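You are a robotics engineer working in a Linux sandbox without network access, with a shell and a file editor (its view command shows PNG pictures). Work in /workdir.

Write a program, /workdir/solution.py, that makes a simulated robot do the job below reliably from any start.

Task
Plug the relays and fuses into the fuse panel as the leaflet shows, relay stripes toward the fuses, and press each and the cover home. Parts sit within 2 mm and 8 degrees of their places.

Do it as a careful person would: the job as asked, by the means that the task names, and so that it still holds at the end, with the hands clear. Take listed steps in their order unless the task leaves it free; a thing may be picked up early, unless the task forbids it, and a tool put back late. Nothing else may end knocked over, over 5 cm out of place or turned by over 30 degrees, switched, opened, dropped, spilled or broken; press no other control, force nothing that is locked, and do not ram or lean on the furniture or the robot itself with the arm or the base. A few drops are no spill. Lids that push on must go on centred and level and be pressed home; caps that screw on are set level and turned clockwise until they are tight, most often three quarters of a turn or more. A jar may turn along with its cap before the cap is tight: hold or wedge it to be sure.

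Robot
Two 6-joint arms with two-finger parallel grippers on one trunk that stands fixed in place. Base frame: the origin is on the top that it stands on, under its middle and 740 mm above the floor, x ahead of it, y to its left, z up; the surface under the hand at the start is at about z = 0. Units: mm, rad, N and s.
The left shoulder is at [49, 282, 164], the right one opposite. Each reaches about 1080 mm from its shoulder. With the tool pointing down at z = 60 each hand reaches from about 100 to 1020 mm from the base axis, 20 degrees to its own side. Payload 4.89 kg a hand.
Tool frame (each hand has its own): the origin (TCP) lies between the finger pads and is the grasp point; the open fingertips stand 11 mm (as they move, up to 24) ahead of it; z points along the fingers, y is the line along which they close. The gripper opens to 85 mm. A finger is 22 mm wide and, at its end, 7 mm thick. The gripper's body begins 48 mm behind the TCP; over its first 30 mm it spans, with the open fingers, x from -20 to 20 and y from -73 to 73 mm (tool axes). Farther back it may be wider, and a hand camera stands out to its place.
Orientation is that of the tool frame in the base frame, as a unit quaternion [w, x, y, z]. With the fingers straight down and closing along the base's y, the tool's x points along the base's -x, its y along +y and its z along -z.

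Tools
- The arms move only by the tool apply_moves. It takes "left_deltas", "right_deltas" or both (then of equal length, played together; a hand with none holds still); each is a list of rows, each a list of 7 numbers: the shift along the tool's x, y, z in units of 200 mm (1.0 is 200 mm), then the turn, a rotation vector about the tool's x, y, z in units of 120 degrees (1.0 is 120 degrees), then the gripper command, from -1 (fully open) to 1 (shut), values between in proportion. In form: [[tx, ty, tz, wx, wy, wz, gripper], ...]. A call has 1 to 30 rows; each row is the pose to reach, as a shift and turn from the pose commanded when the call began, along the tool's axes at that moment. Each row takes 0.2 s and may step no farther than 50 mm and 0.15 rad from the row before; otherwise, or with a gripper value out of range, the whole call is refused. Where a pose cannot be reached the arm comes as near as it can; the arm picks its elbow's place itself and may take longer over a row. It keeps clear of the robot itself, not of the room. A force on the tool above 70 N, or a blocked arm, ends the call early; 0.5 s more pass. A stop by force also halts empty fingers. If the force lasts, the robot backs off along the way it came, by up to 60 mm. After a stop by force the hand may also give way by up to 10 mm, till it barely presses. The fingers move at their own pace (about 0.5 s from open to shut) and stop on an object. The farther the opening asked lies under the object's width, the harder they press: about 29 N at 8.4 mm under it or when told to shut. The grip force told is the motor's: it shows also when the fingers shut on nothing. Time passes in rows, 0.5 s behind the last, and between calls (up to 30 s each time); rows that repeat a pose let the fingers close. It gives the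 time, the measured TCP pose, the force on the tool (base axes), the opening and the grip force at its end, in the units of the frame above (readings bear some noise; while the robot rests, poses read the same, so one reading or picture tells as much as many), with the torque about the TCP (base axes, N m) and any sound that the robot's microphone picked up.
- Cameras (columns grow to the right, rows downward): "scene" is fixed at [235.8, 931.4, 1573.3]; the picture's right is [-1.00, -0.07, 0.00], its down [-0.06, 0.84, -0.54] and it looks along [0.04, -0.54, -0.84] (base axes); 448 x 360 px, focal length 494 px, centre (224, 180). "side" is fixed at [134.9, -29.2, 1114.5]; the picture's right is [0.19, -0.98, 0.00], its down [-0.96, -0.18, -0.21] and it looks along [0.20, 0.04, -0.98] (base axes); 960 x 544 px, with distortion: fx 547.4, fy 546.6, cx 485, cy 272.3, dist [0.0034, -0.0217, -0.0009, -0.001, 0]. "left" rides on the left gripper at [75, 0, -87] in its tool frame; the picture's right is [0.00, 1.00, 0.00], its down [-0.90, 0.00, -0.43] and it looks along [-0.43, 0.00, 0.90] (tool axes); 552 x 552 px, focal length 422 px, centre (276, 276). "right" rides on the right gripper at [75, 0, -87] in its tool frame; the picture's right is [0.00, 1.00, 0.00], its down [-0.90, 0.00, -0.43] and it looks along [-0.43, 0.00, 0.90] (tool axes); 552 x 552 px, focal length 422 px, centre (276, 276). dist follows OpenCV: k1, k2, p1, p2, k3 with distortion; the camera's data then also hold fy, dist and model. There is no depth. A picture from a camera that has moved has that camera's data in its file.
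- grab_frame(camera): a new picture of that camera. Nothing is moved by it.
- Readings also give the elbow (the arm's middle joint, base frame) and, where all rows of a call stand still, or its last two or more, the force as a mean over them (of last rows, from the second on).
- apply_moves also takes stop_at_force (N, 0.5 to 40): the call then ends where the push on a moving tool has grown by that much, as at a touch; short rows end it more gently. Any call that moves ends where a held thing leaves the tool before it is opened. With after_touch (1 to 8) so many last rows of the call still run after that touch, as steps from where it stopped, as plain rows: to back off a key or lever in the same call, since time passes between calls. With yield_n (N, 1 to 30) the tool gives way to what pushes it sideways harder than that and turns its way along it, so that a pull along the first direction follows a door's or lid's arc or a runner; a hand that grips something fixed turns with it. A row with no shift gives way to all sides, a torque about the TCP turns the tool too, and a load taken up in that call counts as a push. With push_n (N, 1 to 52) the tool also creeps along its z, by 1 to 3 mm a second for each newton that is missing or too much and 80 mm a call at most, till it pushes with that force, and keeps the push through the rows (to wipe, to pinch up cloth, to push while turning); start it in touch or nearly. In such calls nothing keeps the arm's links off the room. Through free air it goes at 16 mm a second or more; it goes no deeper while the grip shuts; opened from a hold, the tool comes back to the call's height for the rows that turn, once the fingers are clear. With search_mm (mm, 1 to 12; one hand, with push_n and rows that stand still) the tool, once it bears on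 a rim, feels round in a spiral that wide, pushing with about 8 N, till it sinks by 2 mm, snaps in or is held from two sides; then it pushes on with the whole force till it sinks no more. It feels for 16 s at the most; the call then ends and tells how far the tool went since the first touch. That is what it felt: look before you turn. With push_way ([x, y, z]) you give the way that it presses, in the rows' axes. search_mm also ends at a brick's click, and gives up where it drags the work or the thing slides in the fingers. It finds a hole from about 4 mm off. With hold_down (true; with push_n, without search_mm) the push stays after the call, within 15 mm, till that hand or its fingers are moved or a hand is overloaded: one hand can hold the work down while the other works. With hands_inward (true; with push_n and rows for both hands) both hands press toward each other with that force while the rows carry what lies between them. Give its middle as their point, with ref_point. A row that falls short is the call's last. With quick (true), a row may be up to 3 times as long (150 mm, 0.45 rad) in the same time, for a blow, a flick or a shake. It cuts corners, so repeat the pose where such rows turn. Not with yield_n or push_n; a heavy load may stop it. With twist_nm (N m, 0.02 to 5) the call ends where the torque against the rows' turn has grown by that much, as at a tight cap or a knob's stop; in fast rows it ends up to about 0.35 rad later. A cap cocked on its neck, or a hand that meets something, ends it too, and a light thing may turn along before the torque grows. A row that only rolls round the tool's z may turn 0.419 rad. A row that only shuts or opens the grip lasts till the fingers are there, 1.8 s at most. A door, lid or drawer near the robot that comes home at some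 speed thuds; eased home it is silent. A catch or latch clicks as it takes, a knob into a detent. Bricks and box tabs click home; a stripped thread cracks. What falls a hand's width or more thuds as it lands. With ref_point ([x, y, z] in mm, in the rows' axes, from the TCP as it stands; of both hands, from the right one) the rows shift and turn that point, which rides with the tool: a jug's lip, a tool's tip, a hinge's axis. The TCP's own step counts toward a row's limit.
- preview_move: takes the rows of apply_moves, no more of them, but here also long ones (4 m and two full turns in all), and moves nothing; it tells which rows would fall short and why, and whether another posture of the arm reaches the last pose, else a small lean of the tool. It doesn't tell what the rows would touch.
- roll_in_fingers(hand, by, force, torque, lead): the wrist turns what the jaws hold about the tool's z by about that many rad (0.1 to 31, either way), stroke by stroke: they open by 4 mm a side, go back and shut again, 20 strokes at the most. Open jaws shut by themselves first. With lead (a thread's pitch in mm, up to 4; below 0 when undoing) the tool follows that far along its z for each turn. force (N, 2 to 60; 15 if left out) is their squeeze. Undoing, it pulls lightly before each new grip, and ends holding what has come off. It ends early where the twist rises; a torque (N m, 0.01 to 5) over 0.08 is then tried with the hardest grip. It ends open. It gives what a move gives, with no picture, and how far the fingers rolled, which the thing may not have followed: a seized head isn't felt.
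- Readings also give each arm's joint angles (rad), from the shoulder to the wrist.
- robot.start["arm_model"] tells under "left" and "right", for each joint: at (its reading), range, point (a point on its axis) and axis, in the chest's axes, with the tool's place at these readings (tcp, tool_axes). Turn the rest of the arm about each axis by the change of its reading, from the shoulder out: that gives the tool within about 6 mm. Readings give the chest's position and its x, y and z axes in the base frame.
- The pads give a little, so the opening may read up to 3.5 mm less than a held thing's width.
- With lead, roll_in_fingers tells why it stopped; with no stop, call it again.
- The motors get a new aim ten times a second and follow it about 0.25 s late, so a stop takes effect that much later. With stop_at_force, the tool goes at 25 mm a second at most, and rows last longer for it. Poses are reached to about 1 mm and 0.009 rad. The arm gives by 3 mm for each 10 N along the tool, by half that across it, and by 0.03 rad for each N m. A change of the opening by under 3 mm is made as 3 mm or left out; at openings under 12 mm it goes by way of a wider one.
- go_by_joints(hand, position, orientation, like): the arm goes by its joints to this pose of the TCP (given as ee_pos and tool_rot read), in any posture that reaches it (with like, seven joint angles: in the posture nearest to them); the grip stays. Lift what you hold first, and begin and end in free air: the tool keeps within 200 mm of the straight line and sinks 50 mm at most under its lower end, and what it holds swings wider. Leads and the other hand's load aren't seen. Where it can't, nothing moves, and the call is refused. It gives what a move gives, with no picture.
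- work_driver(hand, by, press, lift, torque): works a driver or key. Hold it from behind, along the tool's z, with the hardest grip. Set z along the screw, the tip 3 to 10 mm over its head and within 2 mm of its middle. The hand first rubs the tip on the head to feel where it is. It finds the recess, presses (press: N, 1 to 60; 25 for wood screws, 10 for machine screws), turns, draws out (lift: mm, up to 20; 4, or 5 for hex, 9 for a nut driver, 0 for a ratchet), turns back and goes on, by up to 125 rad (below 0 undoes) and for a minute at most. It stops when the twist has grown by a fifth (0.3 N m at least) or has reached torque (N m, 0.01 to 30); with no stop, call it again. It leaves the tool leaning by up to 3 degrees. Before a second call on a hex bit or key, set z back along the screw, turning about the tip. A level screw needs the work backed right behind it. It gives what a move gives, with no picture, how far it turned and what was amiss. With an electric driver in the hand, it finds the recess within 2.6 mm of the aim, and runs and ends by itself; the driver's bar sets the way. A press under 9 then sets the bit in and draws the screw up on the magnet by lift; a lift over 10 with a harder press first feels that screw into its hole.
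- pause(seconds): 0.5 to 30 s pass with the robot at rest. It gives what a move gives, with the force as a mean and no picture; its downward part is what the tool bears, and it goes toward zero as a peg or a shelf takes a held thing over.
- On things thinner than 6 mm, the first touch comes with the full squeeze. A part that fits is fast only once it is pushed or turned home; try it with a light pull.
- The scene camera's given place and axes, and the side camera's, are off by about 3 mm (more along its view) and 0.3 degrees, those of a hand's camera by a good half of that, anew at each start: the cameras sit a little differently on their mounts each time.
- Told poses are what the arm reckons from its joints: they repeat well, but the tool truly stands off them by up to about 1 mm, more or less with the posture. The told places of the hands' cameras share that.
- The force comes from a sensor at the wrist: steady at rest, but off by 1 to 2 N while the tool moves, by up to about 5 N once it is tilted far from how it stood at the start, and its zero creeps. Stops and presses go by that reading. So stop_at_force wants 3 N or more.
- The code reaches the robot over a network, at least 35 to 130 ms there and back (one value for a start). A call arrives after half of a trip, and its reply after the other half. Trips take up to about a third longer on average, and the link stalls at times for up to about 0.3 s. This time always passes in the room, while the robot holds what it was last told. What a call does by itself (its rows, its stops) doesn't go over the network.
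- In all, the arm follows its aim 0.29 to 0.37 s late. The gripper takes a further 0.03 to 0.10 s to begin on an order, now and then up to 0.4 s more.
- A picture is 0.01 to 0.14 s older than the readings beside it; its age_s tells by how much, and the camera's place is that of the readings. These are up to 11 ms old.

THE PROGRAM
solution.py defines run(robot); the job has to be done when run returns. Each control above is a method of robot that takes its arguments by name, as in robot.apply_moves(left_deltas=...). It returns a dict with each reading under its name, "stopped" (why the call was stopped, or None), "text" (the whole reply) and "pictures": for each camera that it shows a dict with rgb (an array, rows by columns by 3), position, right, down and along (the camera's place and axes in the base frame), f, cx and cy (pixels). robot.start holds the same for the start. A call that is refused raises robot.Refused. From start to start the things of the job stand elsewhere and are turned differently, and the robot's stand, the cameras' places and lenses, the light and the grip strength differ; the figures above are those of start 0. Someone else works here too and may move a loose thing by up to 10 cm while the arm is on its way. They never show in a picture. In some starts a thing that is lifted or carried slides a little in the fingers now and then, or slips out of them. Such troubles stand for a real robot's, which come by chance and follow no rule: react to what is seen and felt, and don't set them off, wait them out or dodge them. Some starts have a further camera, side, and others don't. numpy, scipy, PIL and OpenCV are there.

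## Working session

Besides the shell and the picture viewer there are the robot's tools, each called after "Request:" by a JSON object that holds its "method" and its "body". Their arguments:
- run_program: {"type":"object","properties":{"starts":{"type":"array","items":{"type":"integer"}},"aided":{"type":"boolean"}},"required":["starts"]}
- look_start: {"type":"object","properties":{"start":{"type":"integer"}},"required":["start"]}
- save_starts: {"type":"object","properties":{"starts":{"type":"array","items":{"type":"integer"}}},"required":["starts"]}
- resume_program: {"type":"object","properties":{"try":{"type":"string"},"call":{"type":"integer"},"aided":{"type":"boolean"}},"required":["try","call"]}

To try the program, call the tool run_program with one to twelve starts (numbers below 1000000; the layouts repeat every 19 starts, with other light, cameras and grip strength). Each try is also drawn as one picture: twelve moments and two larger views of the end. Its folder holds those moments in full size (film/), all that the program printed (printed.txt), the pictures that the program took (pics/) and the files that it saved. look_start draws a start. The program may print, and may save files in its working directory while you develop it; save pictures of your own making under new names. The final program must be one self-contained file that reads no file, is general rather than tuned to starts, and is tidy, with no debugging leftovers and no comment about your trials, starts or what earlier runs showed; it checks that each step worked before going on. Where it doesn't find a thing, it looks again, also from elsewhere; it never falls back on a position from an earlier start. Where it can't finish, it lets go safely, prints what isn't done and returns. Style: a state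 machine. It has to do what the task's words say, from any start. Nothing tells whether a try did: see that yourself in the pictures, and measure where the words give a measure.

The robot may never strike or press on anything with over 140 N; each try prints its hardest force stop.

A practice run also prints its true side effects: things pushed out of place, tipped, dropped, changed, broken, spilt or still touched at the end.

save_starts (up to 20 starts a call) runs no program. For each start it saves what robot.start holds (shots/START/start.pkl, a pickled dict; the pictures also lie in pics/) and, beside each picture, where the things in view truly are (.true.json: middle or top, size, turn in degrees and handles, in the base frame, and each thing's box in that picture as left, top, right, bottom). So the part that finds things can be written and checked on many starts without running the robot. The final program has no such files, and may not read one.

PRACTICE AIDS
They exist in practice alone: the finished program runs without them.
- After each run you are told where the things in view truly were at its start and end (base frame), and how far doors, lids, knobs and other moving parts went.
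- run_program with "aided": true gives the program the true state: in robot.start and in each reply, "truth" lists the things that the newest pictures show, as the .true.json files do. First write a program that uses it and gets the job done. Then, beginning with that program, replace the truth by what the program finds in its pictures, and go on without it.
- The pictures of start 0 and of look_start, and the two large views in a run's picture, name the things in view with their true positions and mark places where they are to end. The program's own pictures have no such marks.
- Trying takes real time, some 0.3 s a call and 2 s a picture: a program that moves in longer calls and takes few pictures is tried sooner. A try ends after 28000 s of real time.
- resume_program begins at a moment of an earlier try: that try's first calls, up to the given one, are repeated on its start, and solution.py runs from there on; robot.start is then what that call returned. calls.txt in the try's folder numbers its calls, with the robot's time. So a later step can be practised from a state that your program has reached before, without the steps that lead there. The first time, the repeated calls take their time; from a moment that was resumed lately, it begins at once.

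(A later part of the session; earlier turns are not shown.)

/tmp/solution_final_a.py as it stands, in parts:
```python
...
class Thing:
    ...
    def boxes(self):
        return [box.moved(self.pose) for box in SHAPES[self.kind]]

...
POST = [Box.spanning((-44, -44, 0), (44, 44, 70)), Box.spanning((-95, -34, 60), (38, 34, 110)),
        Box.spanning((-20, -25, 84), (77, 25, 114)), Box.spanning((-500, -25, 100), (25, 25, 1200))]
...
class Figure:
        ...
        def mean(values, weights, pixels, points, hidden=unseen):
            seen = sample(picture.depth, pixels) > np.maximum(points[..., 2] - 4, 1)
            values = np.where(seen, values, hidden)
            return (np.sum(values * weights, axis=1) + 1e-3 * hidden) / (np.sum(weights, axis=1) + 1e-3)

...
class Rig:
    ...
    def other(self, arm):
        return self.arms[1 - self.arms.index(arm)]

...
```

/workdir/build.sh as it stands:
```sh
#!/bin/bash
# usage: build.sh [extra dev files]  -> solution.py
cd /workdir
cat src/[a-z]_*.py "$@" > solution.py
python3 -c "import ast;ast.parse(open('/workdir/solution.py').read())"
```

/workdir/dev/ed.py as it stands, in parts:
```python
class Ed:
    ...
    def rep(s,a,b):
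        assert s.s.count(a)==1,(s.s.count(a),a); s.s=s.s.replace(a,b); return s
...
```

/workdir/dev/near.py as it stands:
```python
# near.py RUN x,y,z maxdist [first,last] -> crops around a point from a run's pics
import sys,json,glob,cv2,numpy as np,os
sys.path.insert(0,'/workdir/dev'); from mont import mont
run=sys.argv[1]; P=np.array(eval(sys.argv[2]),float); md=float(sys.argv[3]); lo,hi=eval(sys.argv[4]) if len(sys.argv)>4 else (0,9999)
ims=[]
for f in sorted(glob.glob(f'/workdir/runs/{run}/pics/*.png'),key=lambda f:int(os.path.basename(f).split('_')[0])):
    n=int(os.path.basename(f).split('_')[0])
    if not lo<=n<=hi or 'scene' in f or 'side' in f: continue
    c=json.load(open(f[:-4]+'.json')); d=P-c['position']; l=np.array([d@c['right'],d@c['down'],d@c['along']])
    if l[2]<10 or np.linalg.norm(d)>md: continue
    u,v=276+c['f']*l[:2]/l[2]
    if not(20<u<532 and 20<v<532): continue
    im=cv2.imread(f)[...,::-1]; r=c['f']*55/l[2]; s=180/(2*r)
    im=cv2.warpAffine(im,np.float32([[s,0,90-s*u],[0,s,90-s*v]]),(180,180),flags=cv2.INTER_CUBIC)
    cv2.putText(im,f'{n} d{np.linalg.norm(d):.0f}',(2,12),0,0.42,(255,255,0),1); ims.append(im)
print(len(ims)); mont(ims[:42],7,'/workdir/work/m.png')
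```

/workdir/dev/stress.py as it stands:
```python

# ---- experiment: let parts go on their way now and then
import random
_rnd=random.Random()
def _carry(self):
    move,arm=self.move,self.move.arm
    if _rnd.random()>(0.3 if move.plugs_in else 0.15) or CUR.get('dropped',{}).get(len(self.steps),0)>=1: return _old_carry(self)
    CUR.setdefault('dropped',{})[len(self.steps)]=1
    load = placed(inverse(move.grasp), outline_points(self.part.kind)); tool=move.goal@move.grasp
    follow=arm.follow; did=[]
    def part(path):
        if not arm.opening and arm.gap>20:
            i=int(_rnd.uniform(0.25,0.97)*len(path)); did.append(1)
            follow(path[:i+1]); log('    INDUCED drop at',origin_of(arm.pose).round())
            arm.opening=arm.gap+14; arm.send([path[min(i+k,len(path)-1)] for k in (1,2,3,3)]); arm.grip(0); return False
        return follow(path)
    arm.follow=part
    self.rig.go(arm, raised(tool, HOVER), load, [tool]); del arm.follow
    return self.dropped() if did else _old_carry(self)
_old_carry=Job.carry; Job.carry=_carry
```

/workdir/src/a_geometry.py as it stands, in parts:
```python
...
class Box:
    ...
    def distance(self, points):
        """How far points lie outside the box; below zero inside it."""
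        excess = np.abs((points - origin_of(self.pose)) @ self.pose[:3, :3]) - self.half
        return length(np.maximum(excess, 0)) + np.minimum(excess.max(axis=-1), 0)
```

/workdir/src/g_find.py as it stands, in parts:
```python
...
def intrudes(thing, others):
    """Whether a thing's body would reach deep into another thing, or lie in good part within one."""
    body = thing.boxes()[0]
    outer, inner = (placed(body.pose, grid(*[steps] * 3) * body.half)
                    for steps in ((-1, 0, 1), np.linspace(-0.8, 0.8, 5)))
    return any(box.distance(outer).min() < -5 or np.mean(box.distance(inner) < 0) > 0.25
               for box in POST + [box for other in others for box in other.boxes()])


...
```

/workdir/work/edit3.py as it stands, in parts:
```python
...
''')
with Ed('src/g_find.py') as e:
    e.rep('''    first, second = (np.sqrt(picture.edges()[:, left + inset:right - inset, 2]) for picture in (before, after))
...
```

Request:
{"method": "run_program", "body": {"starts": [309,330,331,332,333,334], "aided": true}}

```text
start 309: the program ran to its end; ended at 2918 s after 1419 calls; force stops 0; side effects: none; picture: runs/047_start309/film.png
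truly, at the start (base frame, mm): black relay middle [305.0, 187.0, 14.0], turned 75.0 degrees; blue relay middle [257.0, 45.0, 14.0], turned -153.0 degrees; black relay middle [107.0, 226.0, 14.0], turned 171.0 degrees; white relay middle [94.0, 170.0, 14.0], turned -20.0 degrees; blue relay middle [217.0, 291.0, 14.0], turned -134.0 degrees; green fuse middle [282.0, -530.0, 4.0], turned -178.0 degrees; yellow fuse middle [267.0, -266.0, 4.0], turned 83.0 degrees; red fuse middle [67.0, -71.0, 4.0], turned -138.0 degrees; green fuse middle [69.0, -239.0, 4.0], turned 139.0 degrees; orange fuse middle [331.0, -378.0, 4.0], turned 5.0 degrees; blue fuse middle [381.0, -308.0, 4.0], turned 22.0 degrees; yellow fuse middle [305.0, -46.0, 4.0], turned 171.0 degrees; orange fuse middle [394.0, -459.0, 4.0], turned 161.0 degrees; fuse cover middle [355.0, -110.0, 14.0], turned -90.0 degrees; leaflet middle [539.0, -110.0, 133.0], turned -90.0 degrees; fuse block middle [220.0, -385.0, 11.0], turned -90.0 degrees
truly, at the end (base frame, mm): black relay middle [254.0, -14.0, 34.0], turned -90.0 degrees; blue relay middle [254.0, -206.0, 34.0], turned -90.0 degrees; black relay middle [254.0, -110.0, 34.0], turned -90.0 degrees; white relay middle [254.0, -158.0, 34.0], turned -90.0 degrees; blue relay middle [254.0, -62.0, 34.0], turned -90.0 degrees; green fuse middle [282.0, -530.0, 4.0], turned -178.0 degrees; yellow fuse middle [190.0, -177.0, 31.0], turned 90.0 degrees; red fuse middle [67.0, -71.0, 4.0], turned -138.0 degrees; green fuse middle [69.0, -239.0, 4.0], turned 139.0 degrees; orange fuse middle [331.0, -378.0, 4.0], turned 5.0 degrees; blue fuse middle [381.0, -308.0, 4.0], turned 22.0 degrees; yellow fuse middle [190.0, -42.0, 31.0], turned 90.0 degrees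; orange fuse middle [394.0, -459.0, 4.0], turned 161.0 degrees; fuse cover middle [355.0, -110.0, 14.0], turned -90.0 degrees; fuse block middle [220.0, -385.0, 11.0], turned -90.0 degrees; leaflet middle [539.0, -110.0, 133.0], turned -90.0 degrees
S lFlSKlFlSKlFlip lFlSKlip lFlSKlFlSKlFlip lip lFlSKlSKlip lFlSlFlip lFlSlip l t2918 r1641 m448

start 330: the program ran to its end; ended at 2520 s after 1283 calls; force stops 0; side effects: none; picture: runs/047_start330/film.png
truly, at the start (base frame, mm): black relay middle [265.0, -67.0, 14.0], turned -142.0 degrees; blue relay middle [419.0, 98.0, 14.0], turned -103.0 degrees; black relay middle [506.0, 184.0, 14.0], turned -166.0 degrees; white relay middle [322.0, 114.0, 14.0], turned -174.0 degrees; blue relay middle [259.0, 263.0, 14.0], turned 17.0 degrees; green fuse middle [278.0, -392.0, 4.0], turned 127.0 degrees; yellow fuse middle [184.0, -102.0, 4.0], turned 104.0 degrees; red fuse middle [181.0, -255.0, 4.0], turned 32.0 degrees; green fuse middle [204.0, -33.0, 4.0], turned -53.0 degrees; orange fuse middle [234.0, -175.0, 4.0], turned -74.0 degrees; blue fuse middle [473.0, -384.0, 4.0], turned 33.0 degrees; yellow fuse middle [470.0, -246.0, 4.0], turned 41.0 degrees; orange fuse middle [462.0, -97.0, 4.0], turned 92.0 degrees; fuse cover middle [539.0, -313.0, 14.0], turned 88.0 degrees; leaflet middle [689.0, -33.0, 133.0], turned -92.0 degrees; relay block middle [432.0, 256.0, 11.0], turned -101.0 degrees
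truly, at the end (base frame, mm): black relay middle [404.0, -60.0, 34.0], turned -90.0 degrees; blue relay middle [404.0, -12.0, 34.0], turned -90.0 degrees; black relay middle [404.0, 36.0, 34.0], turned -90.0 degrees; white relay middle [404.0, -108.0, 34.0], turned -90.0 degrees; blue relay middle [404.0, -156.0, 34.0], turned -90.0 degrees; green fuse middle [278.0, -392.0, 4.0], turned 127.0 degrees; yellow fuse middle [340.0, 8.0, 31.0], turned 90.0 degrees; red fuse middle [181.0, -255.0, 4.0], turned 32.0 degrees; green fuse middle [204.0, -33.0, 4.0], turned -53.0 degrees; orange fuse middle [234.0, -175.0, 4.0], turned -74.0 degrees; blue fuse middle [473.0, -384.0, 4.0], turned 33.0 degrees; yellow fuse middle [340.0, -128.0, 31.0], turned -90.0 degrees; orange fuse middle [462.0, -97.0, 4.0], turned 92.0 degrees; fuse cover middle [539.0, -313.0, 14.0], turned 88.0 degrees; fuse block middle [370.0, -335.0, 11.0], turned -90.0 degrees; leaflet middle [689.0, -33.0, 133.0], turned -92.0 degrees
S lFlSKlFlip lFlSKlFlip lSKlSKlFlFlip lip lSKlSKlFlip lllSlip lSlFlip l t2520 r1369 m438

start 331: the program ran to its end; ended at 3159 s after 1571 calls; force stops 0; side effects: none; picture: runs/047_start331/film.png
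truly, at the start (base frame, mm): black relay middle [186.0, 370.0, 14.0], turned 26.0 degrees; blue relay middle [337.0, 95.0, 14.0], turned -36.0 degrees; black relay middle [104.0, 314.0, 14.0], turned -117.0 degrees; white relay middle [91.0, -22.0, 14.0], turned 46.0 degrees; blue relay middle [353.0, 208.0, 14.0], turned -60.0 degrees; green fuse middle [378.0, -366.0, 4.0], turned -122.0 degrees; yellow fuse middle [218.0, -234.0, 4.0], turned -85.0 degrees; green fuse middle [395.0, -258.0, 4.0], turned 79.0 degrees; orange fuse middle [86.0, -193.0, 4.0], turned 38.0 degrees; blue fuse middle [234.0, -513.0, 4.0], turned -34.0 degrees; yellow fuse middle [316.0, -304.0, 4.0], turned -59.0 degrees; orange fuse middle [299.0, -145.0, 4.0], turned -102.0 degrees; fuse cover middle [370.0, -63.0, 14.0], turned 84.0 degrees; leaflet middle [539.0, -60.0, 133.0], turned -90.0 degrees
truly, at the end (base frame, mm): black relay middle [254.0, -60.0, 34.0], turned -90.0 degrees; blue relay middle [254.0, -12.0, 34.0], turned -90.0 degrees; black relay middle [254.0, 36.0, 34.0], turned -90.0 degrees; white relay middle [254.0, -108.0, 34.0], turned -91.0 degrees; blue relay middle [254.0, -156.0, 34.0], turned -90.0 degrees; green fuse middle [378.0, -366.0, 4.0], turned -122.0 degrees; yellow fuse middle [190.0, 7.0, 31.0], turned -90.0 degrees; green fuse middle [395.0, -258.0, 4.0], turned 79.0 degrees; orange fuse middle [86.0, -193.0, 4.0], turned 38.0 degrees; blue fuse middle [234.0, -513.0, 4.0], turned -34.0 degrees; yellow fuse middle [190.0, -127.0, 31.0], turned 90.0 degrees; orange fuse middle [299.0, -145.0, 4.0], turned -102.0 degrees; fuse cover middle [370.0, -63.0, 14.0], turned 84.0 degrees; fuse block middle [220.0, -335.0, 11.0], turned -90.0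 degrees; leaflet middle [539.0, -60.0, 133.0], turned -90.0 degrees; relay block middle [179.0, 220.0, 11.0], turned -95.0 degrees
S lSKlDlFlSKllFlip lip lSKlFlSKlFlSKlip lFlFlFlip lSKlFlFlSKlFlip lFlSlip lFlSlDlip l t3159 r1766 m460

start 332: the program ran to its end; ended at 2999 s after 1421 calls; force stops 0; side effects: none; picture: runs/047_start332/film.png
truly, at the start (base frame, mm): black relay middle [254.0, 46.0, 14.0], turned -164.0 degrees; blue relay middle [475.0, 262.0, 14.0], turned -60.0 degrees; black relay middle [512.0, 354.0, 14.0], turned 120.0 degrees; white relay middle [390.0, 359.0, 14.0], turned -27.0 degrees; blue relay middle [270.0, 163.0, 14.0], turned 65.0 degrees; green fuse middle [497.0, -21.0, 4.0], turned 83.0 degrees; yellow fuse middle [514.0, -94.0, 4.0], turned -140.0 degrees; red fuse middle [464.0, -357.0, 4.0], turned 10.0 degrees; green fuse middle [600.0, -95.0, 4.0], turned 42.0 degrees; orange fuse middle [378.0, -378.0, 4.0], turned 151.0 degrees; blue fuse middle [523.0, -233.0, 4.0], turned 154.0 degrees; yellow fuse middle [188.0, -211.0, 4.0], turned -34.0 degrees; orange fuse middle [538.0, -169.0, 4.0], turned -150.0 degrees; fuse cover middle [139.0, -40.0, 14.0], turned 106.0 degrees; leaflet middle [663.0, 161.0, 133.0], turned -91.0 degrees; fuse block middle [370.0, -235.0, 11.0], turned -90.0 degrees
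truly, at the end (base frame, mm): black relay middle [404.0, 40.0, 34.0], turned -90.0 degrees; blue relay middle [404.0, -56.0, 34.0], turned -90.0 degrees; black relay middle [404.0, 136.0, 34.0], turned -89.0 degrees; white relay middle [357.0, 405.0, 38.0], turned 5.0 degrees; blue relay middle [404.0, 88.0, 34.0], turned -90.0 degrees; green fuse middle [497.0, -21.0, 4.0], turned 83.0 degrees; yellow fuse middle [514.0, -94.0, 4.0], turned -140.0 degrees; red fuse middle [464.0, -357.0, 4.0], turned 10.0 degrees; green fuse middle [600.0, -95.0, 4.0], turned 42.0 degrees; orange fuse middle [378.0, -378.0, 4.0], turned 151.0 degrees; blue fuse middle [523.0, -233.0, 4.0], turned 154.0 degrees; yellow fuse middle [188.0, -211.0, 4.0], turned -34.0 degrees; orange fuse middle [538.0, -169.0, 4.0], turned -150.0 degrees; fuse cover middle [139.0, -40.0, 14.0], turned 106.0 degrees
Not done: white relay, yellow fuse, yellow fuse, green fuse, green fuse, orange fuse, orange fuse, red fuse, blue fuse, cover
S lSKlFlSKlFFlFlip lFlSKlip lSKlFlSKlip lip lSKlSKlSKlSKlSKlSKlS t2999 r2666 m514

start 333: the program ran to its end; ended at 2836 s after 1423 calls; force stops 0; side effects: none; picture: runs/047_start333/film.png
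truly, at the start (base frame, mm): black relay middle [486.0, 313.0, 14.0], turned -37.0 degrees; blue relay middle [271.0, 291.0, 14.0], turned 151.0 degrees; black relay middle [406.0, 224.0, 14.0], turned 131.0 degrees; white relay middle [262.0, 376.0, 14.0], turned -168.0 degrees; blue relay middle [283.0, 439.0, 14.0], turned -133.0 degrees; green fuse middle [260.0, -215.0, 4.0], turned 163.0 degrees; yellow fuse middle [486.0, -178.0, 4.0], turned 137.0 degrees; red fuse middle [199.0, -23.0, 4.0], turned -7.0 degrees; green fuse middle [518.0, -318.0, 4.0], turned -13.0 degrees; orange fuse middle [349.0, -108.0, 8.0], turned -117.0 degrees; blue fuse middle [555.0, -167.0, 4.0], turned -147.0 degrees; yellow fuse middle [447.0, -118.0, 4.0], turned 141.0 degrees; orange fuse middle [544.0, -376.0, 4.0], turned 162.0 degrees; fuse cover middle [522.0, 74.0, 14.0], turned 76.0 degrees; leaflet middle [692.0, 2.0, 133.0], turned -89.0 degrees; fuse block middle [370.0, -235.0, 11.0], turned -90.0 degrees
truly, at the end (base frame, mm): black relay middle [404.0, 136.0, 34.0], turned -90.0 degrees; blue relay middle [404.0, 88.0, 34.0], turned -90.0 degrees; black relay middle [404.0, 40.0, 34.0], turned -90.0 degrees; white relay middle [404.0, -8.0, 34.0], turned -90.0 degrees; blue relay middle [404.0, -56.0, 34.0], turned -90.0 degrees; green fuse middle [260.0, -215.0, 4.0], turned 163.0 degrees; yellow fuse middle [340.0, 107.0, 31.0], turned -90.0 degrees; red fuse middle [199.0, -23.0, 4.0], turned -7.0 degrees; green fuse middle [518.0, -318.0, 4.0], turned -13.0 degrees; orange fuse middle [349.0, -108.0, 8.0], turned -117.0 degrees; blue fuse middle [555.0, -167.0, 4.0], turned -147.0 degrees; yellow fuse middle [340.0, -28.0, 31.0], turned -90.0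 degrees; orange fuse middle [544.0, -376.0, 4.0], turned 162.0 degrees; fuse cover middle [522.0, 74.0, 14.0], turned 76.0 degrees; fuse block middle [370.0, -235.0, 11.0], turned -90.0 degrees; leaflet middle [692.0, 2.0, 133.0], turned -89.0 degrees
S lFlSKlSKlip lFlSKlip lFlSKlFlSKlFlip lFlip lFlSKlFlSKlFlip lSlip lSlFlip l t2836 r1467 m452

start 334: the program ran to its end; ended at 3338 s after 1671 calls; force stops 0; side effects: none; picture: runs/047_start334/film.png
truly, at the start (base frame, mm): black relay middle [248.0, 279.0, 14.0], turned 33.0 degrees; blue relay middle [426.0, 383.0, 14.0], turned 17.0 degrees; black relay middle [457.0, 90.0, 14.0], turned 140.0 degrees; white relay middle [242.0, 370.0, 14.0], turned 174.0 degrees; blue relay middle [497.0, 382.0, 14.0], turned -120.0 degrees; green fuse middle [542.0, -60.0, 4.0], turned -176.0 degrees; yellow fuse middle [253.0, -102.0, 4.0], turned 56.0 degrees; red fuse middle [465.0, -214.0, 4.0], turned 119.0 degrees; green fuse middle [215.0, 14.0, 4.0], turned 131.0 degrees; orange fuse middle [236.0, -162.0, 4.0], turned 44.0 degrees; blue fuse middle [630.0, -240.0, 4.0], turned 43.0 degrees; yellow fuse middle [470.0, -253.0, 4.0], turned 144.0 degrees; orange fuse middle [239.0, -317.0, 4.0], turned 25.0 degrees; fuse cover middle [537.0, 206.0, 14.0], turned 82.0 degrees; leaflet middle [689.0, 40.0, 133.0], turned -90.0 degrees; fuse block middle [370.0, -235.0, 11.0], turned -90.0 degrees
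truly, at the end (base frame, mm): black relay middle [404.0, 40.0, 34.0], turned -90.0 degrees; blue relay middle [404.0, 88.0, 34.0], turned -90.0 degrees; black relay middle [404.0, 136.0, 34.0], turned -89.0 degrees; white relay middle [404.0, -8.0, 34.0], turned -90.0 degrees; blue relay middle [404.0, -56.0, 34.0], turned -90.0 degrees; green fuse middle [542.0, -60.0, 4.0], turned -176.0 degrees; yellow fuse middle [340.0, -27.0, 31.0], turned 90.0 degrees; red fuse middle [465.0, -213.0, 4.0], turned 118.0 degrees; green fuse middle [215.0, 14.0, 4.0], turned 131.0 degrees; orange fuse middle [236.0, -162.0, 4.0], turned 44.0 degrees; blue fuse middle [630.0, -240.0, 4.0], turned 43.0 degrees; yellow fuse middle [340.0, 108.0, 31.0], turned 90.0 degrees; orange fuse middle [239.0, -317.0, 4.0], turned 25.0 degrees; fuse cover middle [537.0, 206.0, 14.0], turned 82.0 degrees; fuse block middle [370.0, -235.0, 11.0], turned -90.0 degrees; relay block middle [387.0, 278.0, 11.0], turned -89.0 degrees
S lSKlSKlDlDlFlip lFlSKlFlllFlSKlFlip lDlSKlDlFlSKlFlip lip lFlSKlSKlSKlip lSlip lFlSlDlip l t3338 r2553 m479
```

```bash
cd /workdir; awk '/INDUCED/{n++} n>=6' runs/047_start332/log.txt | sed 's/  */ /g' | cut -c1-150 | grep -v "stock" | tail -62 | head -64; python3 dev/near.py 047_start332 357,405,42 480 900,2000
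```

```text
 examine pic 313 [366.7 151.2 47.5] z [ 0. 10. 0.] ev 0.44 False
 examine pic 313 [400. 64. 40.3] z [ 0. 2. -10.] ev 0.45 False
 examine pic 313 [401.8 118.5 19.1] z [ -0. 0. -10.] ev 0.44 False
 examine pic 313 [327.7 -78.9 42.6] z [-7. 4. -6.] ev 0.44 False
 examine pic 313 [410.2 -27.5 39.8] z [ -0. -0. -10.] ev 0.38 False
 examine pic 313 [374.4 150.5 40. ] z [10. -1. 0.] ev 0.40 False
 examine pic 313 [351.9 408.3 36.6] z [-5. 6. -6.] ev 0.53 False
 examine pic 313 [403.5 147.8 67.3] z [ 1. -8. 6.] ev 0.37 True
 examine pic 313 [407.8 -94.9 29.2] z [ 0. -1. -10.] ev 0.48 False
 examine pic 313 [331.8 151.6 40. ] z [-10. -0. 0.] ev 0.38 False
 examine pic 313 [ 62.7 -483.4 18.9] z [ 0. 4. -9.] ev 0.47 False
 examine pic 313 [586.4 60. 74.7] z [10. 3. -1.] ev 0.40 False
 examine pic 313 [ 103.3 -462.1 13.5] z [ 7. 7. -0.] ev 0.00 False
 examine pic 313 [400. 64. 40.4] z [ 1. 2. -10.] ev 0.45 False
 examine pic 313 [410.4 -27.6 39.8] z [ 0. -0. -10.] ev 0.38 False
SEARCH_PANEL 4 #1273 t2600 r2328 m491
 fallen relay None
LOCATE 4 ('relay', 'white') #1306 t2703 r2355 m491
 examine pic 322 [ -32.7 -434.2 20.9] z [ 3. -2. -9.] ev 0.54 False
 examine pic 323 [ -24.9 -442.6 13.8] z [ -0. -0. -10.] ev 0.36 False
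 examine pic 324 [ -40.9 -459. 22.1] z [-7. 1. -7.] ev 0.30 False
 examine pic 325 [ -16.8 -454.1 14.6] z [ 0. -0. -10.] ev 0.31 False
SURVEY 4 #1326 t2770 r2395 m491
 examine pic 339 [351.7 408.4 37.8] z [-5. 6. -6.] ev 0.53 False
 examine pic 339 [562.6 143.5 32.3] z [-9. -1. 4.] ev 0.50 False
 examine pic 339 [563.6 154.4 34.9] z [-9. -2. 4.] ev 0.47 False
 examine pic 339 [371.9 152. 40. ] z [10. -0. 0.] ev 0.39 False
 examine pic 339 [564.9 249.2 34.6] z [-9. -2. 4.] ev 0.45 False
 examine pic 339 [564.4 351.7 33.3] z [-8. -4. 4.] ev 0.43 True
 examine pic 339 [351.6 408.5 38.6] z [-5. 6. -6.] ev 0.53 False
 examine pic 339 [ 793.8 -412.1 14. ] z [-10. 0. 0.] ev 0.47 False
 examine pic 339 [ -0.8 -38.6 26.9] z [-8. -0. 7.] ev 0.53 False
 examine pic 339 [576.6 171.7 51.7] z [-7. -2. 7.] ev 0.40 True
 examine pic 339 [584. 274.1 75.8] z [8. 1. 6.] ev 0.44 False
 examine pic 339 [367.5 152.2 45.1] z [ 0. 10. -0.] ev 0.46 False
 examine pic 339 [351.7 408.4 38.3] z [-5. 6. -6.] ev 0.53 False
 examine pic 339 [409.4 149. 16.3] z [ -2. -2. -10.] ev 0.44 False
 examine pic 339 [367.4 152.2 45.7] z [ 0. 10. -0.] ev 0.46 False
 examine pic 339 [400.9 118.5 19.1] z [ 0. 0. -10.] ev 0.42 False
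 examine pic 339 [396.8 -98.9 36.9] z [ 3. -5. -8.] ev 0.40 False
 examine pic 339 [404.7 64.1 41.1] z [ -2. 2. -10.] ev 0.50 False
 examine pic 339 [409.9 -26.6 39.8] z [ 0. -0. -10.] ev 0.34 False
 examine pic 339 [397.5 143.2 40. ] z [10. -1. 0.] ev 0.35 False
 examine pic 339 [397.9 118.3 19.1] z [ 0. 0. -10.] ev 0.43 False
 examine pic 339 [352.3 408.3 37.2] z [-4. 6. -6.] ev 0.60 False
 examine pic 339 [411.3 159.7 12.8] z [ 0. 4. -9.] ev 0.46 False
 examine pic 339 [790.2 620.3 21.3] z [ 3. 3. -9.] ev 0.51 False
 examine pic 339 [404.7 64.4 41.2] z [ -2. 2. -10.] ev 0.51 False
 examine pic 339 [410. -26.5 39.8] z [ 0. -0. -10.] ev 0.34 False
 examine pic 339 [398. -92.6 17.4] z [-0. -5. -9.] ev 0.39 False
 examine pic 339 [574.3 61.2 54. ] z [-8. -5. -1.] ev 0.35 False
 examine pic 339 [359.8 174.1 9.6] z [ -0. 0. -10.] ev 0.47 False
 examine pic 339 [333.5 152.2 50.5] z [ 0. 10. -1.] ev 0.44 False
SEARCH_PANEL 4 #1372 t2843 r2601 m514
 fallen relay None
LOCATE 4 ('relay', 'white') #1404 t2946 r2629 m514
 examine pic 348 [578.7 158.1 60.8] z [0. 9. 3.] ev 0.54 False
 examine pic 349 [570.7 163.5 49.8] z [-9. -2. 4.] ev 0.45 False
 examine pic 350 [564.7 146.6 31.4] z [ -2. -10. -0.] ev 0.38 False
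 examine pic 351 [564.7 146.4 31.5] z [-8. 2. 5.] ev 0.46 False
SURVEY 4 #1417 t2981 r2662 m514
FINISH 4 #1417 t2981 r2662 m514
41
```

View /workdir/work/m.png

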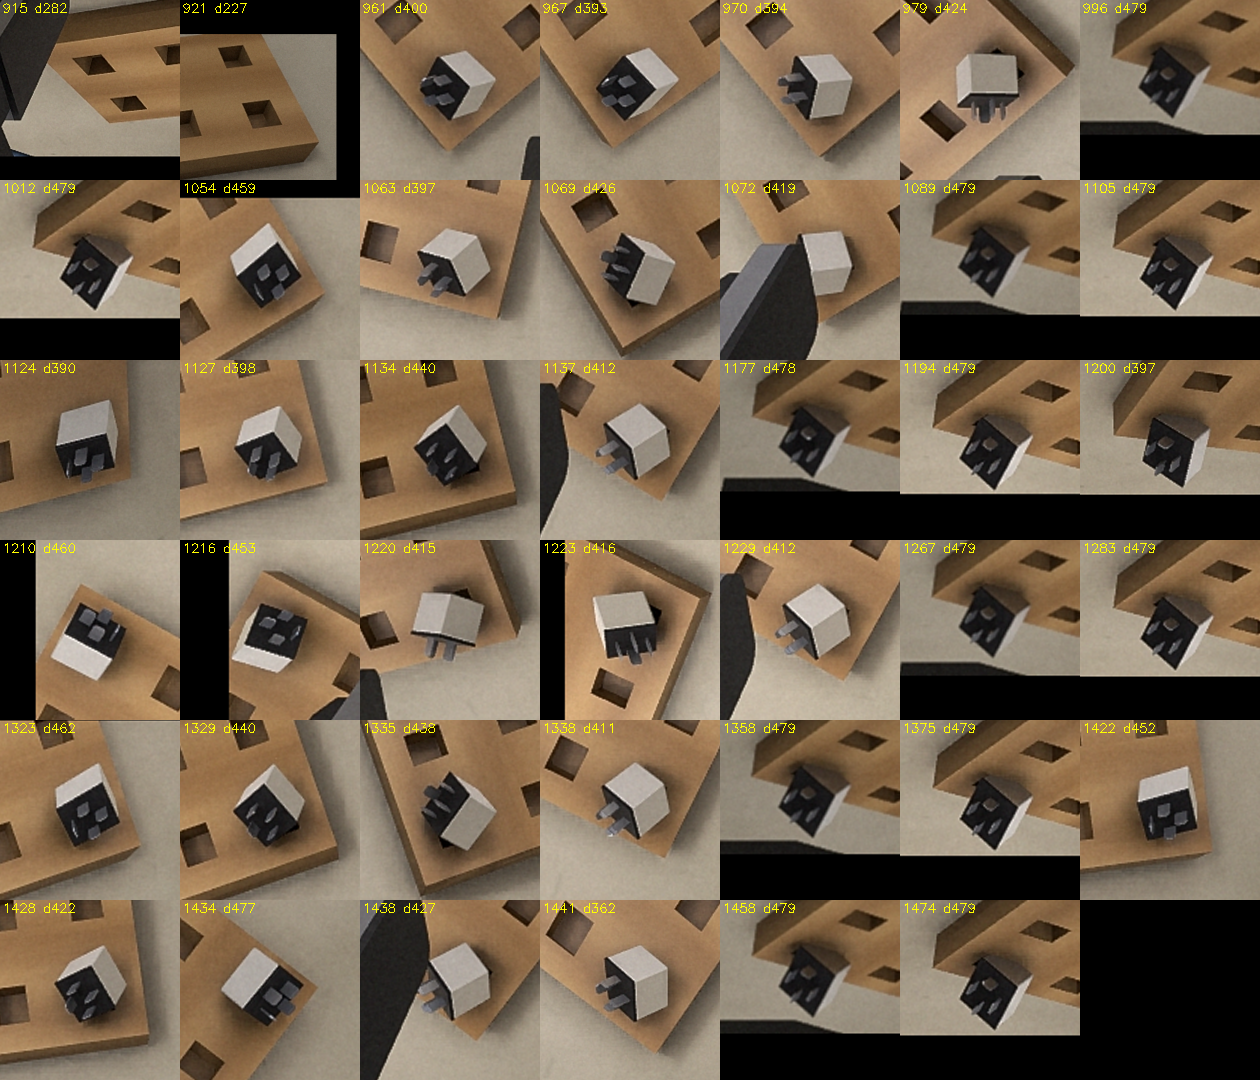

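```bash
cd /workdir && cat dev/track.py; for r in 331 334; do python3 dev/track.py 047_start$r "relay block" | head -20; done
```

```text
exec(open('/workdir/dev/lib.py').read())
# track.py RUN NAME [from shot]: true places of a part whenever they change
S,pic=shots(sys.argv[1]); seen=[]
for i,s in enumerate(S):
    for t in s['truth'] or []:
        k=(t['centre'],t['yaw'],t['tilt'])
        if t['name']==sys.argv[2] and not any(length(np.array(k[0])-o[0])<2 and abs(k[2]-o[2])<5 for o in seen):
            seen.append(k)
            if i>=int(sys.argv[3] if len(sys.argv)>3 else 0): print(i,s['state'],s['call'],k)
0 FIND_PANEL 9 ([179.0, 220.0, 11.0], -95.0, 0)
0 FIND_PANEL 9 ([387.0, 278.0, 11.0], -89.0, 0)
```

```bash
cd /workdir && python3 - <<'E'
import sys; sys.path.insert(0,'dev')
from ed import Ed
with Ed('src/g_find.py') as e:
    e.rep('''    """Whether a thing's body would reach deep into another thing, or lie in good part within one."""
''','''    """Whether a thing's body would reach deep into another thing, or lie in good part within one.

    The holes of the relay block take in a whole corner.
    """
''')
    e.rep('''    return any(box.distance(outer).min() < -5 or np.mean(box.distance(inner) < 0) > 0.25
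               for box in POST + [box for other in others for box in other.boxes()])''',
'''    limits = [(box, 12 if other.kind == "relay block" else 5) for other in others for box in other.boxes()]
    return any(box.distance(outer).min() < -depth or np.mean(box.distance(inner) < 0) > 0.25
               for box, depth in limits + [(box, 5) for box in POST])''')
E
grep -E "^(SURVEY|SEARCH|LOCATE) 4|INDUCED" runs/047_start332/log.txt | tail -22 | head -8; grep -n "def distance" -A8 src/a_geometry.py
```

```text
    INDUCED drop at [323. 320. 128.]
    INDUCED drop at [333. 384. 134.]
    INDUCED drop at [268. 341. 110.]
    INDUCED drop at [336. 340. 134.]
    INDUCED drop at [279. 396. 108.]
LOCATE 4 ('relay', 'white') #849 t1694 r915 m410
    INDUCED drop at [313. 365. 129.]
SURVEY 4  #873 t1738 r931 m410
138:    def distance(self, points):
139-        """How far points lie outside the box; below zero inside it."""
140-        excess = np.abs((points - origin_of(self.pose)) @ self.pose[:3, :3]) - self.half
141-        return length(np.maximum(excess, 0)) + np.minimum(excess.max(axis=-1), 0)
142-
143-
```

```bash
cd /workdir && python3 - <<'E'
import sys; sys.path.insert(0,'dev')
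from ed import Ed
with Ed('src/g_find.py') as e:
    e.rep('''    limits = [(box, 12 if other.kind == "relay block" else 5) for other in others for box in other.boxes()]
    return any(box.distance(outer).min() < -depth or np.mean(box.distance(inner) < 0) > 0.25
               for box, depth in limits + [(box, 5) for box in POST])''',
'''    boxes = [(box, other.kind != "relay block") for other in others for box in other.boxes()]
    return any(solid and box.distance(outer).min() < -5 or np.mean(box.distance(inner) < 0) > 0.25
               for box, solid in boxes + [(box, True) for box in POST])''')
E
python3 dev/resume.py 047_start332 873 SURVEY 5; sed -n 870,876p runs/047_start332/calls.txt
```

```text
870 1733.2 s apply_moves
871 1734.7 s apply_moves
872 1736.3 s apply_moves
873 1737.6 s apply_moves
874 1738.0 s preview_move
875 1743.5 s apply_moves
876 1747.5 s apply_moves
```

Request:
{"method": "resume_program", "body": {"try": "047_start332", "call": 873, "aided": true}}

```text
start 332: the program ran to its end; ended at 1993 s after 120 calls; force stops 0; side effects: none; picture: runs/048_start332/film.png
truly, at the start (base frame, mm): black relay middle [254.0, 46.0, 14.0], turned -164.0 degrees; blue relay middle [475.0, 262.0, 14.0], turned -60.0 degrees; black relay middle [512.0, 354.0, 14.0], turned 120.0 degrees; white relay middle [390.0, 359.0, 14.0], turned -27.0 degrees; blue relay middle [270.0, 163.0, 14.0], turned 65.0 degrees; green fuse middle [497.0, -21.0, 4.0], turned 83.0 degrees; yellow fuse middle [514.0, -94.0, 4.0], turned -140.0 degrees; red fuse middle [464.0, -357.0, 4.0], turned 10.0 degrees; green fuse middle [600.0, -95.0, 4.0], turned 42.0 degrees; orange fuse middle [378.0, -378.0, 4.0], turned 151.0 degrees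; blue fuse middle [523.0, -233.0, 4.0], turned 154.0 degrees; yellow fuse middle [188.0, -211.0, 4.0], turned -34.0 degrees; orange fuse middle [538.0, -169.0, 4.0], turned -150.0 degrees; fuse cover middle [139.0, -40.0, 14.0], turned 106.0 degrees; leaflet middle [663.0, 161.0, 133.0], turned -91.0 degrees; fuse block middle [370.0, -235.0, 11.0], turned -90.0 degrees
truly, at the end (base frame, mm): black relay middle [404.0, 40.0, 34.0], turned -90.0 degrees; blue relay middle [404.0, -56.0, 34.0], turned -90.0 degrees; black relay middle [404.0, 136.0, 34.0], turned -89.0 degrees; white relay middle [404.0, -8.0, 34.0], turned -90.0 degrees; blue relay middle [404.0, 88.0, 34.0], turned -90.0 degrees; green fuse middle [497.0, -21.0, 4.0], turned 83.0 degrees; yellow fuse middle [514.0, -94.0, 4.0], turned -140.0 degrees; red fuse middle [464.0, -357.0, 4.0], turned 10.0 degrees; green fuse middle [600.0, -95.0, 4.0], turned 42.0 degrees; orange fuse middle [378.0, -378.0, 4.0], turned 151.0 degrees; blue fuse middle [523.0, -233.0, 4.0], turned 154.0 degrees; yellow fuse middle [188.0, -211.0, 4.0], turned -34.0 degrees; orange fuse middle [538.0, -169.0, 4.0], turned -150.0 degrees; fuse cover middle [139.0, -40.0, 14.0], turned 106.0 degrees; fuse block middle [370.0, -235.0, 11.0], turned -90.0 degrees; leaflet middle [663.0, 161.0, 133.0], turned -91.0 degrees
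SKlDlFlip l t1993 r793 m295
```

```bash
cd /workdir && grep -v "examine" runs/048_start332/log.txt | sed 's/  */ /g' | cut -c1-140 | head -40; sed -i 's/(0.3 if move.plugs_in else 0.15)/(0.4 if move.plugs_in else 0.25)/' dev/stress.py; grep -q MOST_SURVEYS dev/stress.py || echo "MOST_SURVEYS,MOST_TRIES=5,24" >> dev/stress.py; ./build.sh dev/trace.py dev/stress.py
```

```text
SURVEY 4 #873 t0 r465 m99
 stock 18 [('fuse block', 369, -235), ('relay block', 302, 374), ('blue fuse', 528, -236), ('orange fuse', 383, -381), ('orange fuse', 542, 
SEARCH_PANEL 4 #918 t1799 r681 m295
 fallen relay None
LOCATE 4 ('relay', 'white') #918 t1799 r681 m295
PLAN 4 #930 t1855 r719 m295
 move left drag lean 0 open 0.0 w 28.0 merit 0.00 to [376.3 399.1 27.7]
APPROACH 4 #930 t1855 r722 m295
 refit pic 18 [ 0.5 -0.1 0. ] 0.9deg ev 0.62
DRAG 4 #935 t1875 r728 m295
 #937 l [353.1 407.6 82.8] F [-0.5 0.5 0.4] gap 0.0 3.5 stop 
 #938 l [383. 389.4 80.9] F [-0.7 0. -1. ] gap 0.0 15 
LOCATE 4 ('relay', 'white') #939 t1884 r732 m295
PLAN 4 #945 t1890 r741 m295
 move left fetch lean 0 open 44.0 w 28.0 merit 1.17 to [420. 283.8 14. ]
APPROACH 4 #945 t1890 r746 m295
 refit pic 21 [-0.1 0.4 0. ] 0.1deg ev 0.73
PICK 4 #950 t1911 r753 m295
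CARRY 4 #954 t1918 r756 m295
SET_DOWN 4 #956 t1921 r757 m295
 #958 l [420. 273. 29.4] F [0.1 0.6 0.4] gap 28.0 4 stop 
LOCATE 4 ('relay', 'white') #960 t1928 r761 m295
PLAN 4 #967 t1943 r768 m295
 move left plug lean 55 open 44.0 w 28.0 merit 2.34 to [401.3 -7.6 53.6]
APPROACH 4 #967 t1943 r769 m295
 refit pic 24 [ 0.3 -1.4 0. ] 0.3deg ev 0.74
PICK 4 #972 t1955 r773 m295
CARRY 4 #977 t1962 r777 m295
PLUG_IN 4 #981 t1971 r783 m295
 #983 l [403.1 2.1 60.6] F [1.4 0.1 1.2] gap 28.0 8 stop off [ 1.7 -0.1 4.6]
 #984 l [403.1 2.1 60.2] F [1.1 0.2 1. ] gap 28.0 8 stop off [ 1.7 -0.1 4.2]
 #985 l [403.1 2.3 60. ] F [-1.4 1.1 11.3] gap 28.0 13 off [1.7 0.1 4. ]
PRESS_PART 4 #987 t1983 r788 m295
 refit pic 27 [-0.7 -0.1 0. ] 2.6deg ev 0.62
 #992 l [403.1 -7.9 76.2] F [-0.5 0.7 1.5] gap 0.0 28 stop heard: snap
 height -0.9 
LOCATE 5 ('fuse', 'yellow') #993 t1993 r793 m295
```

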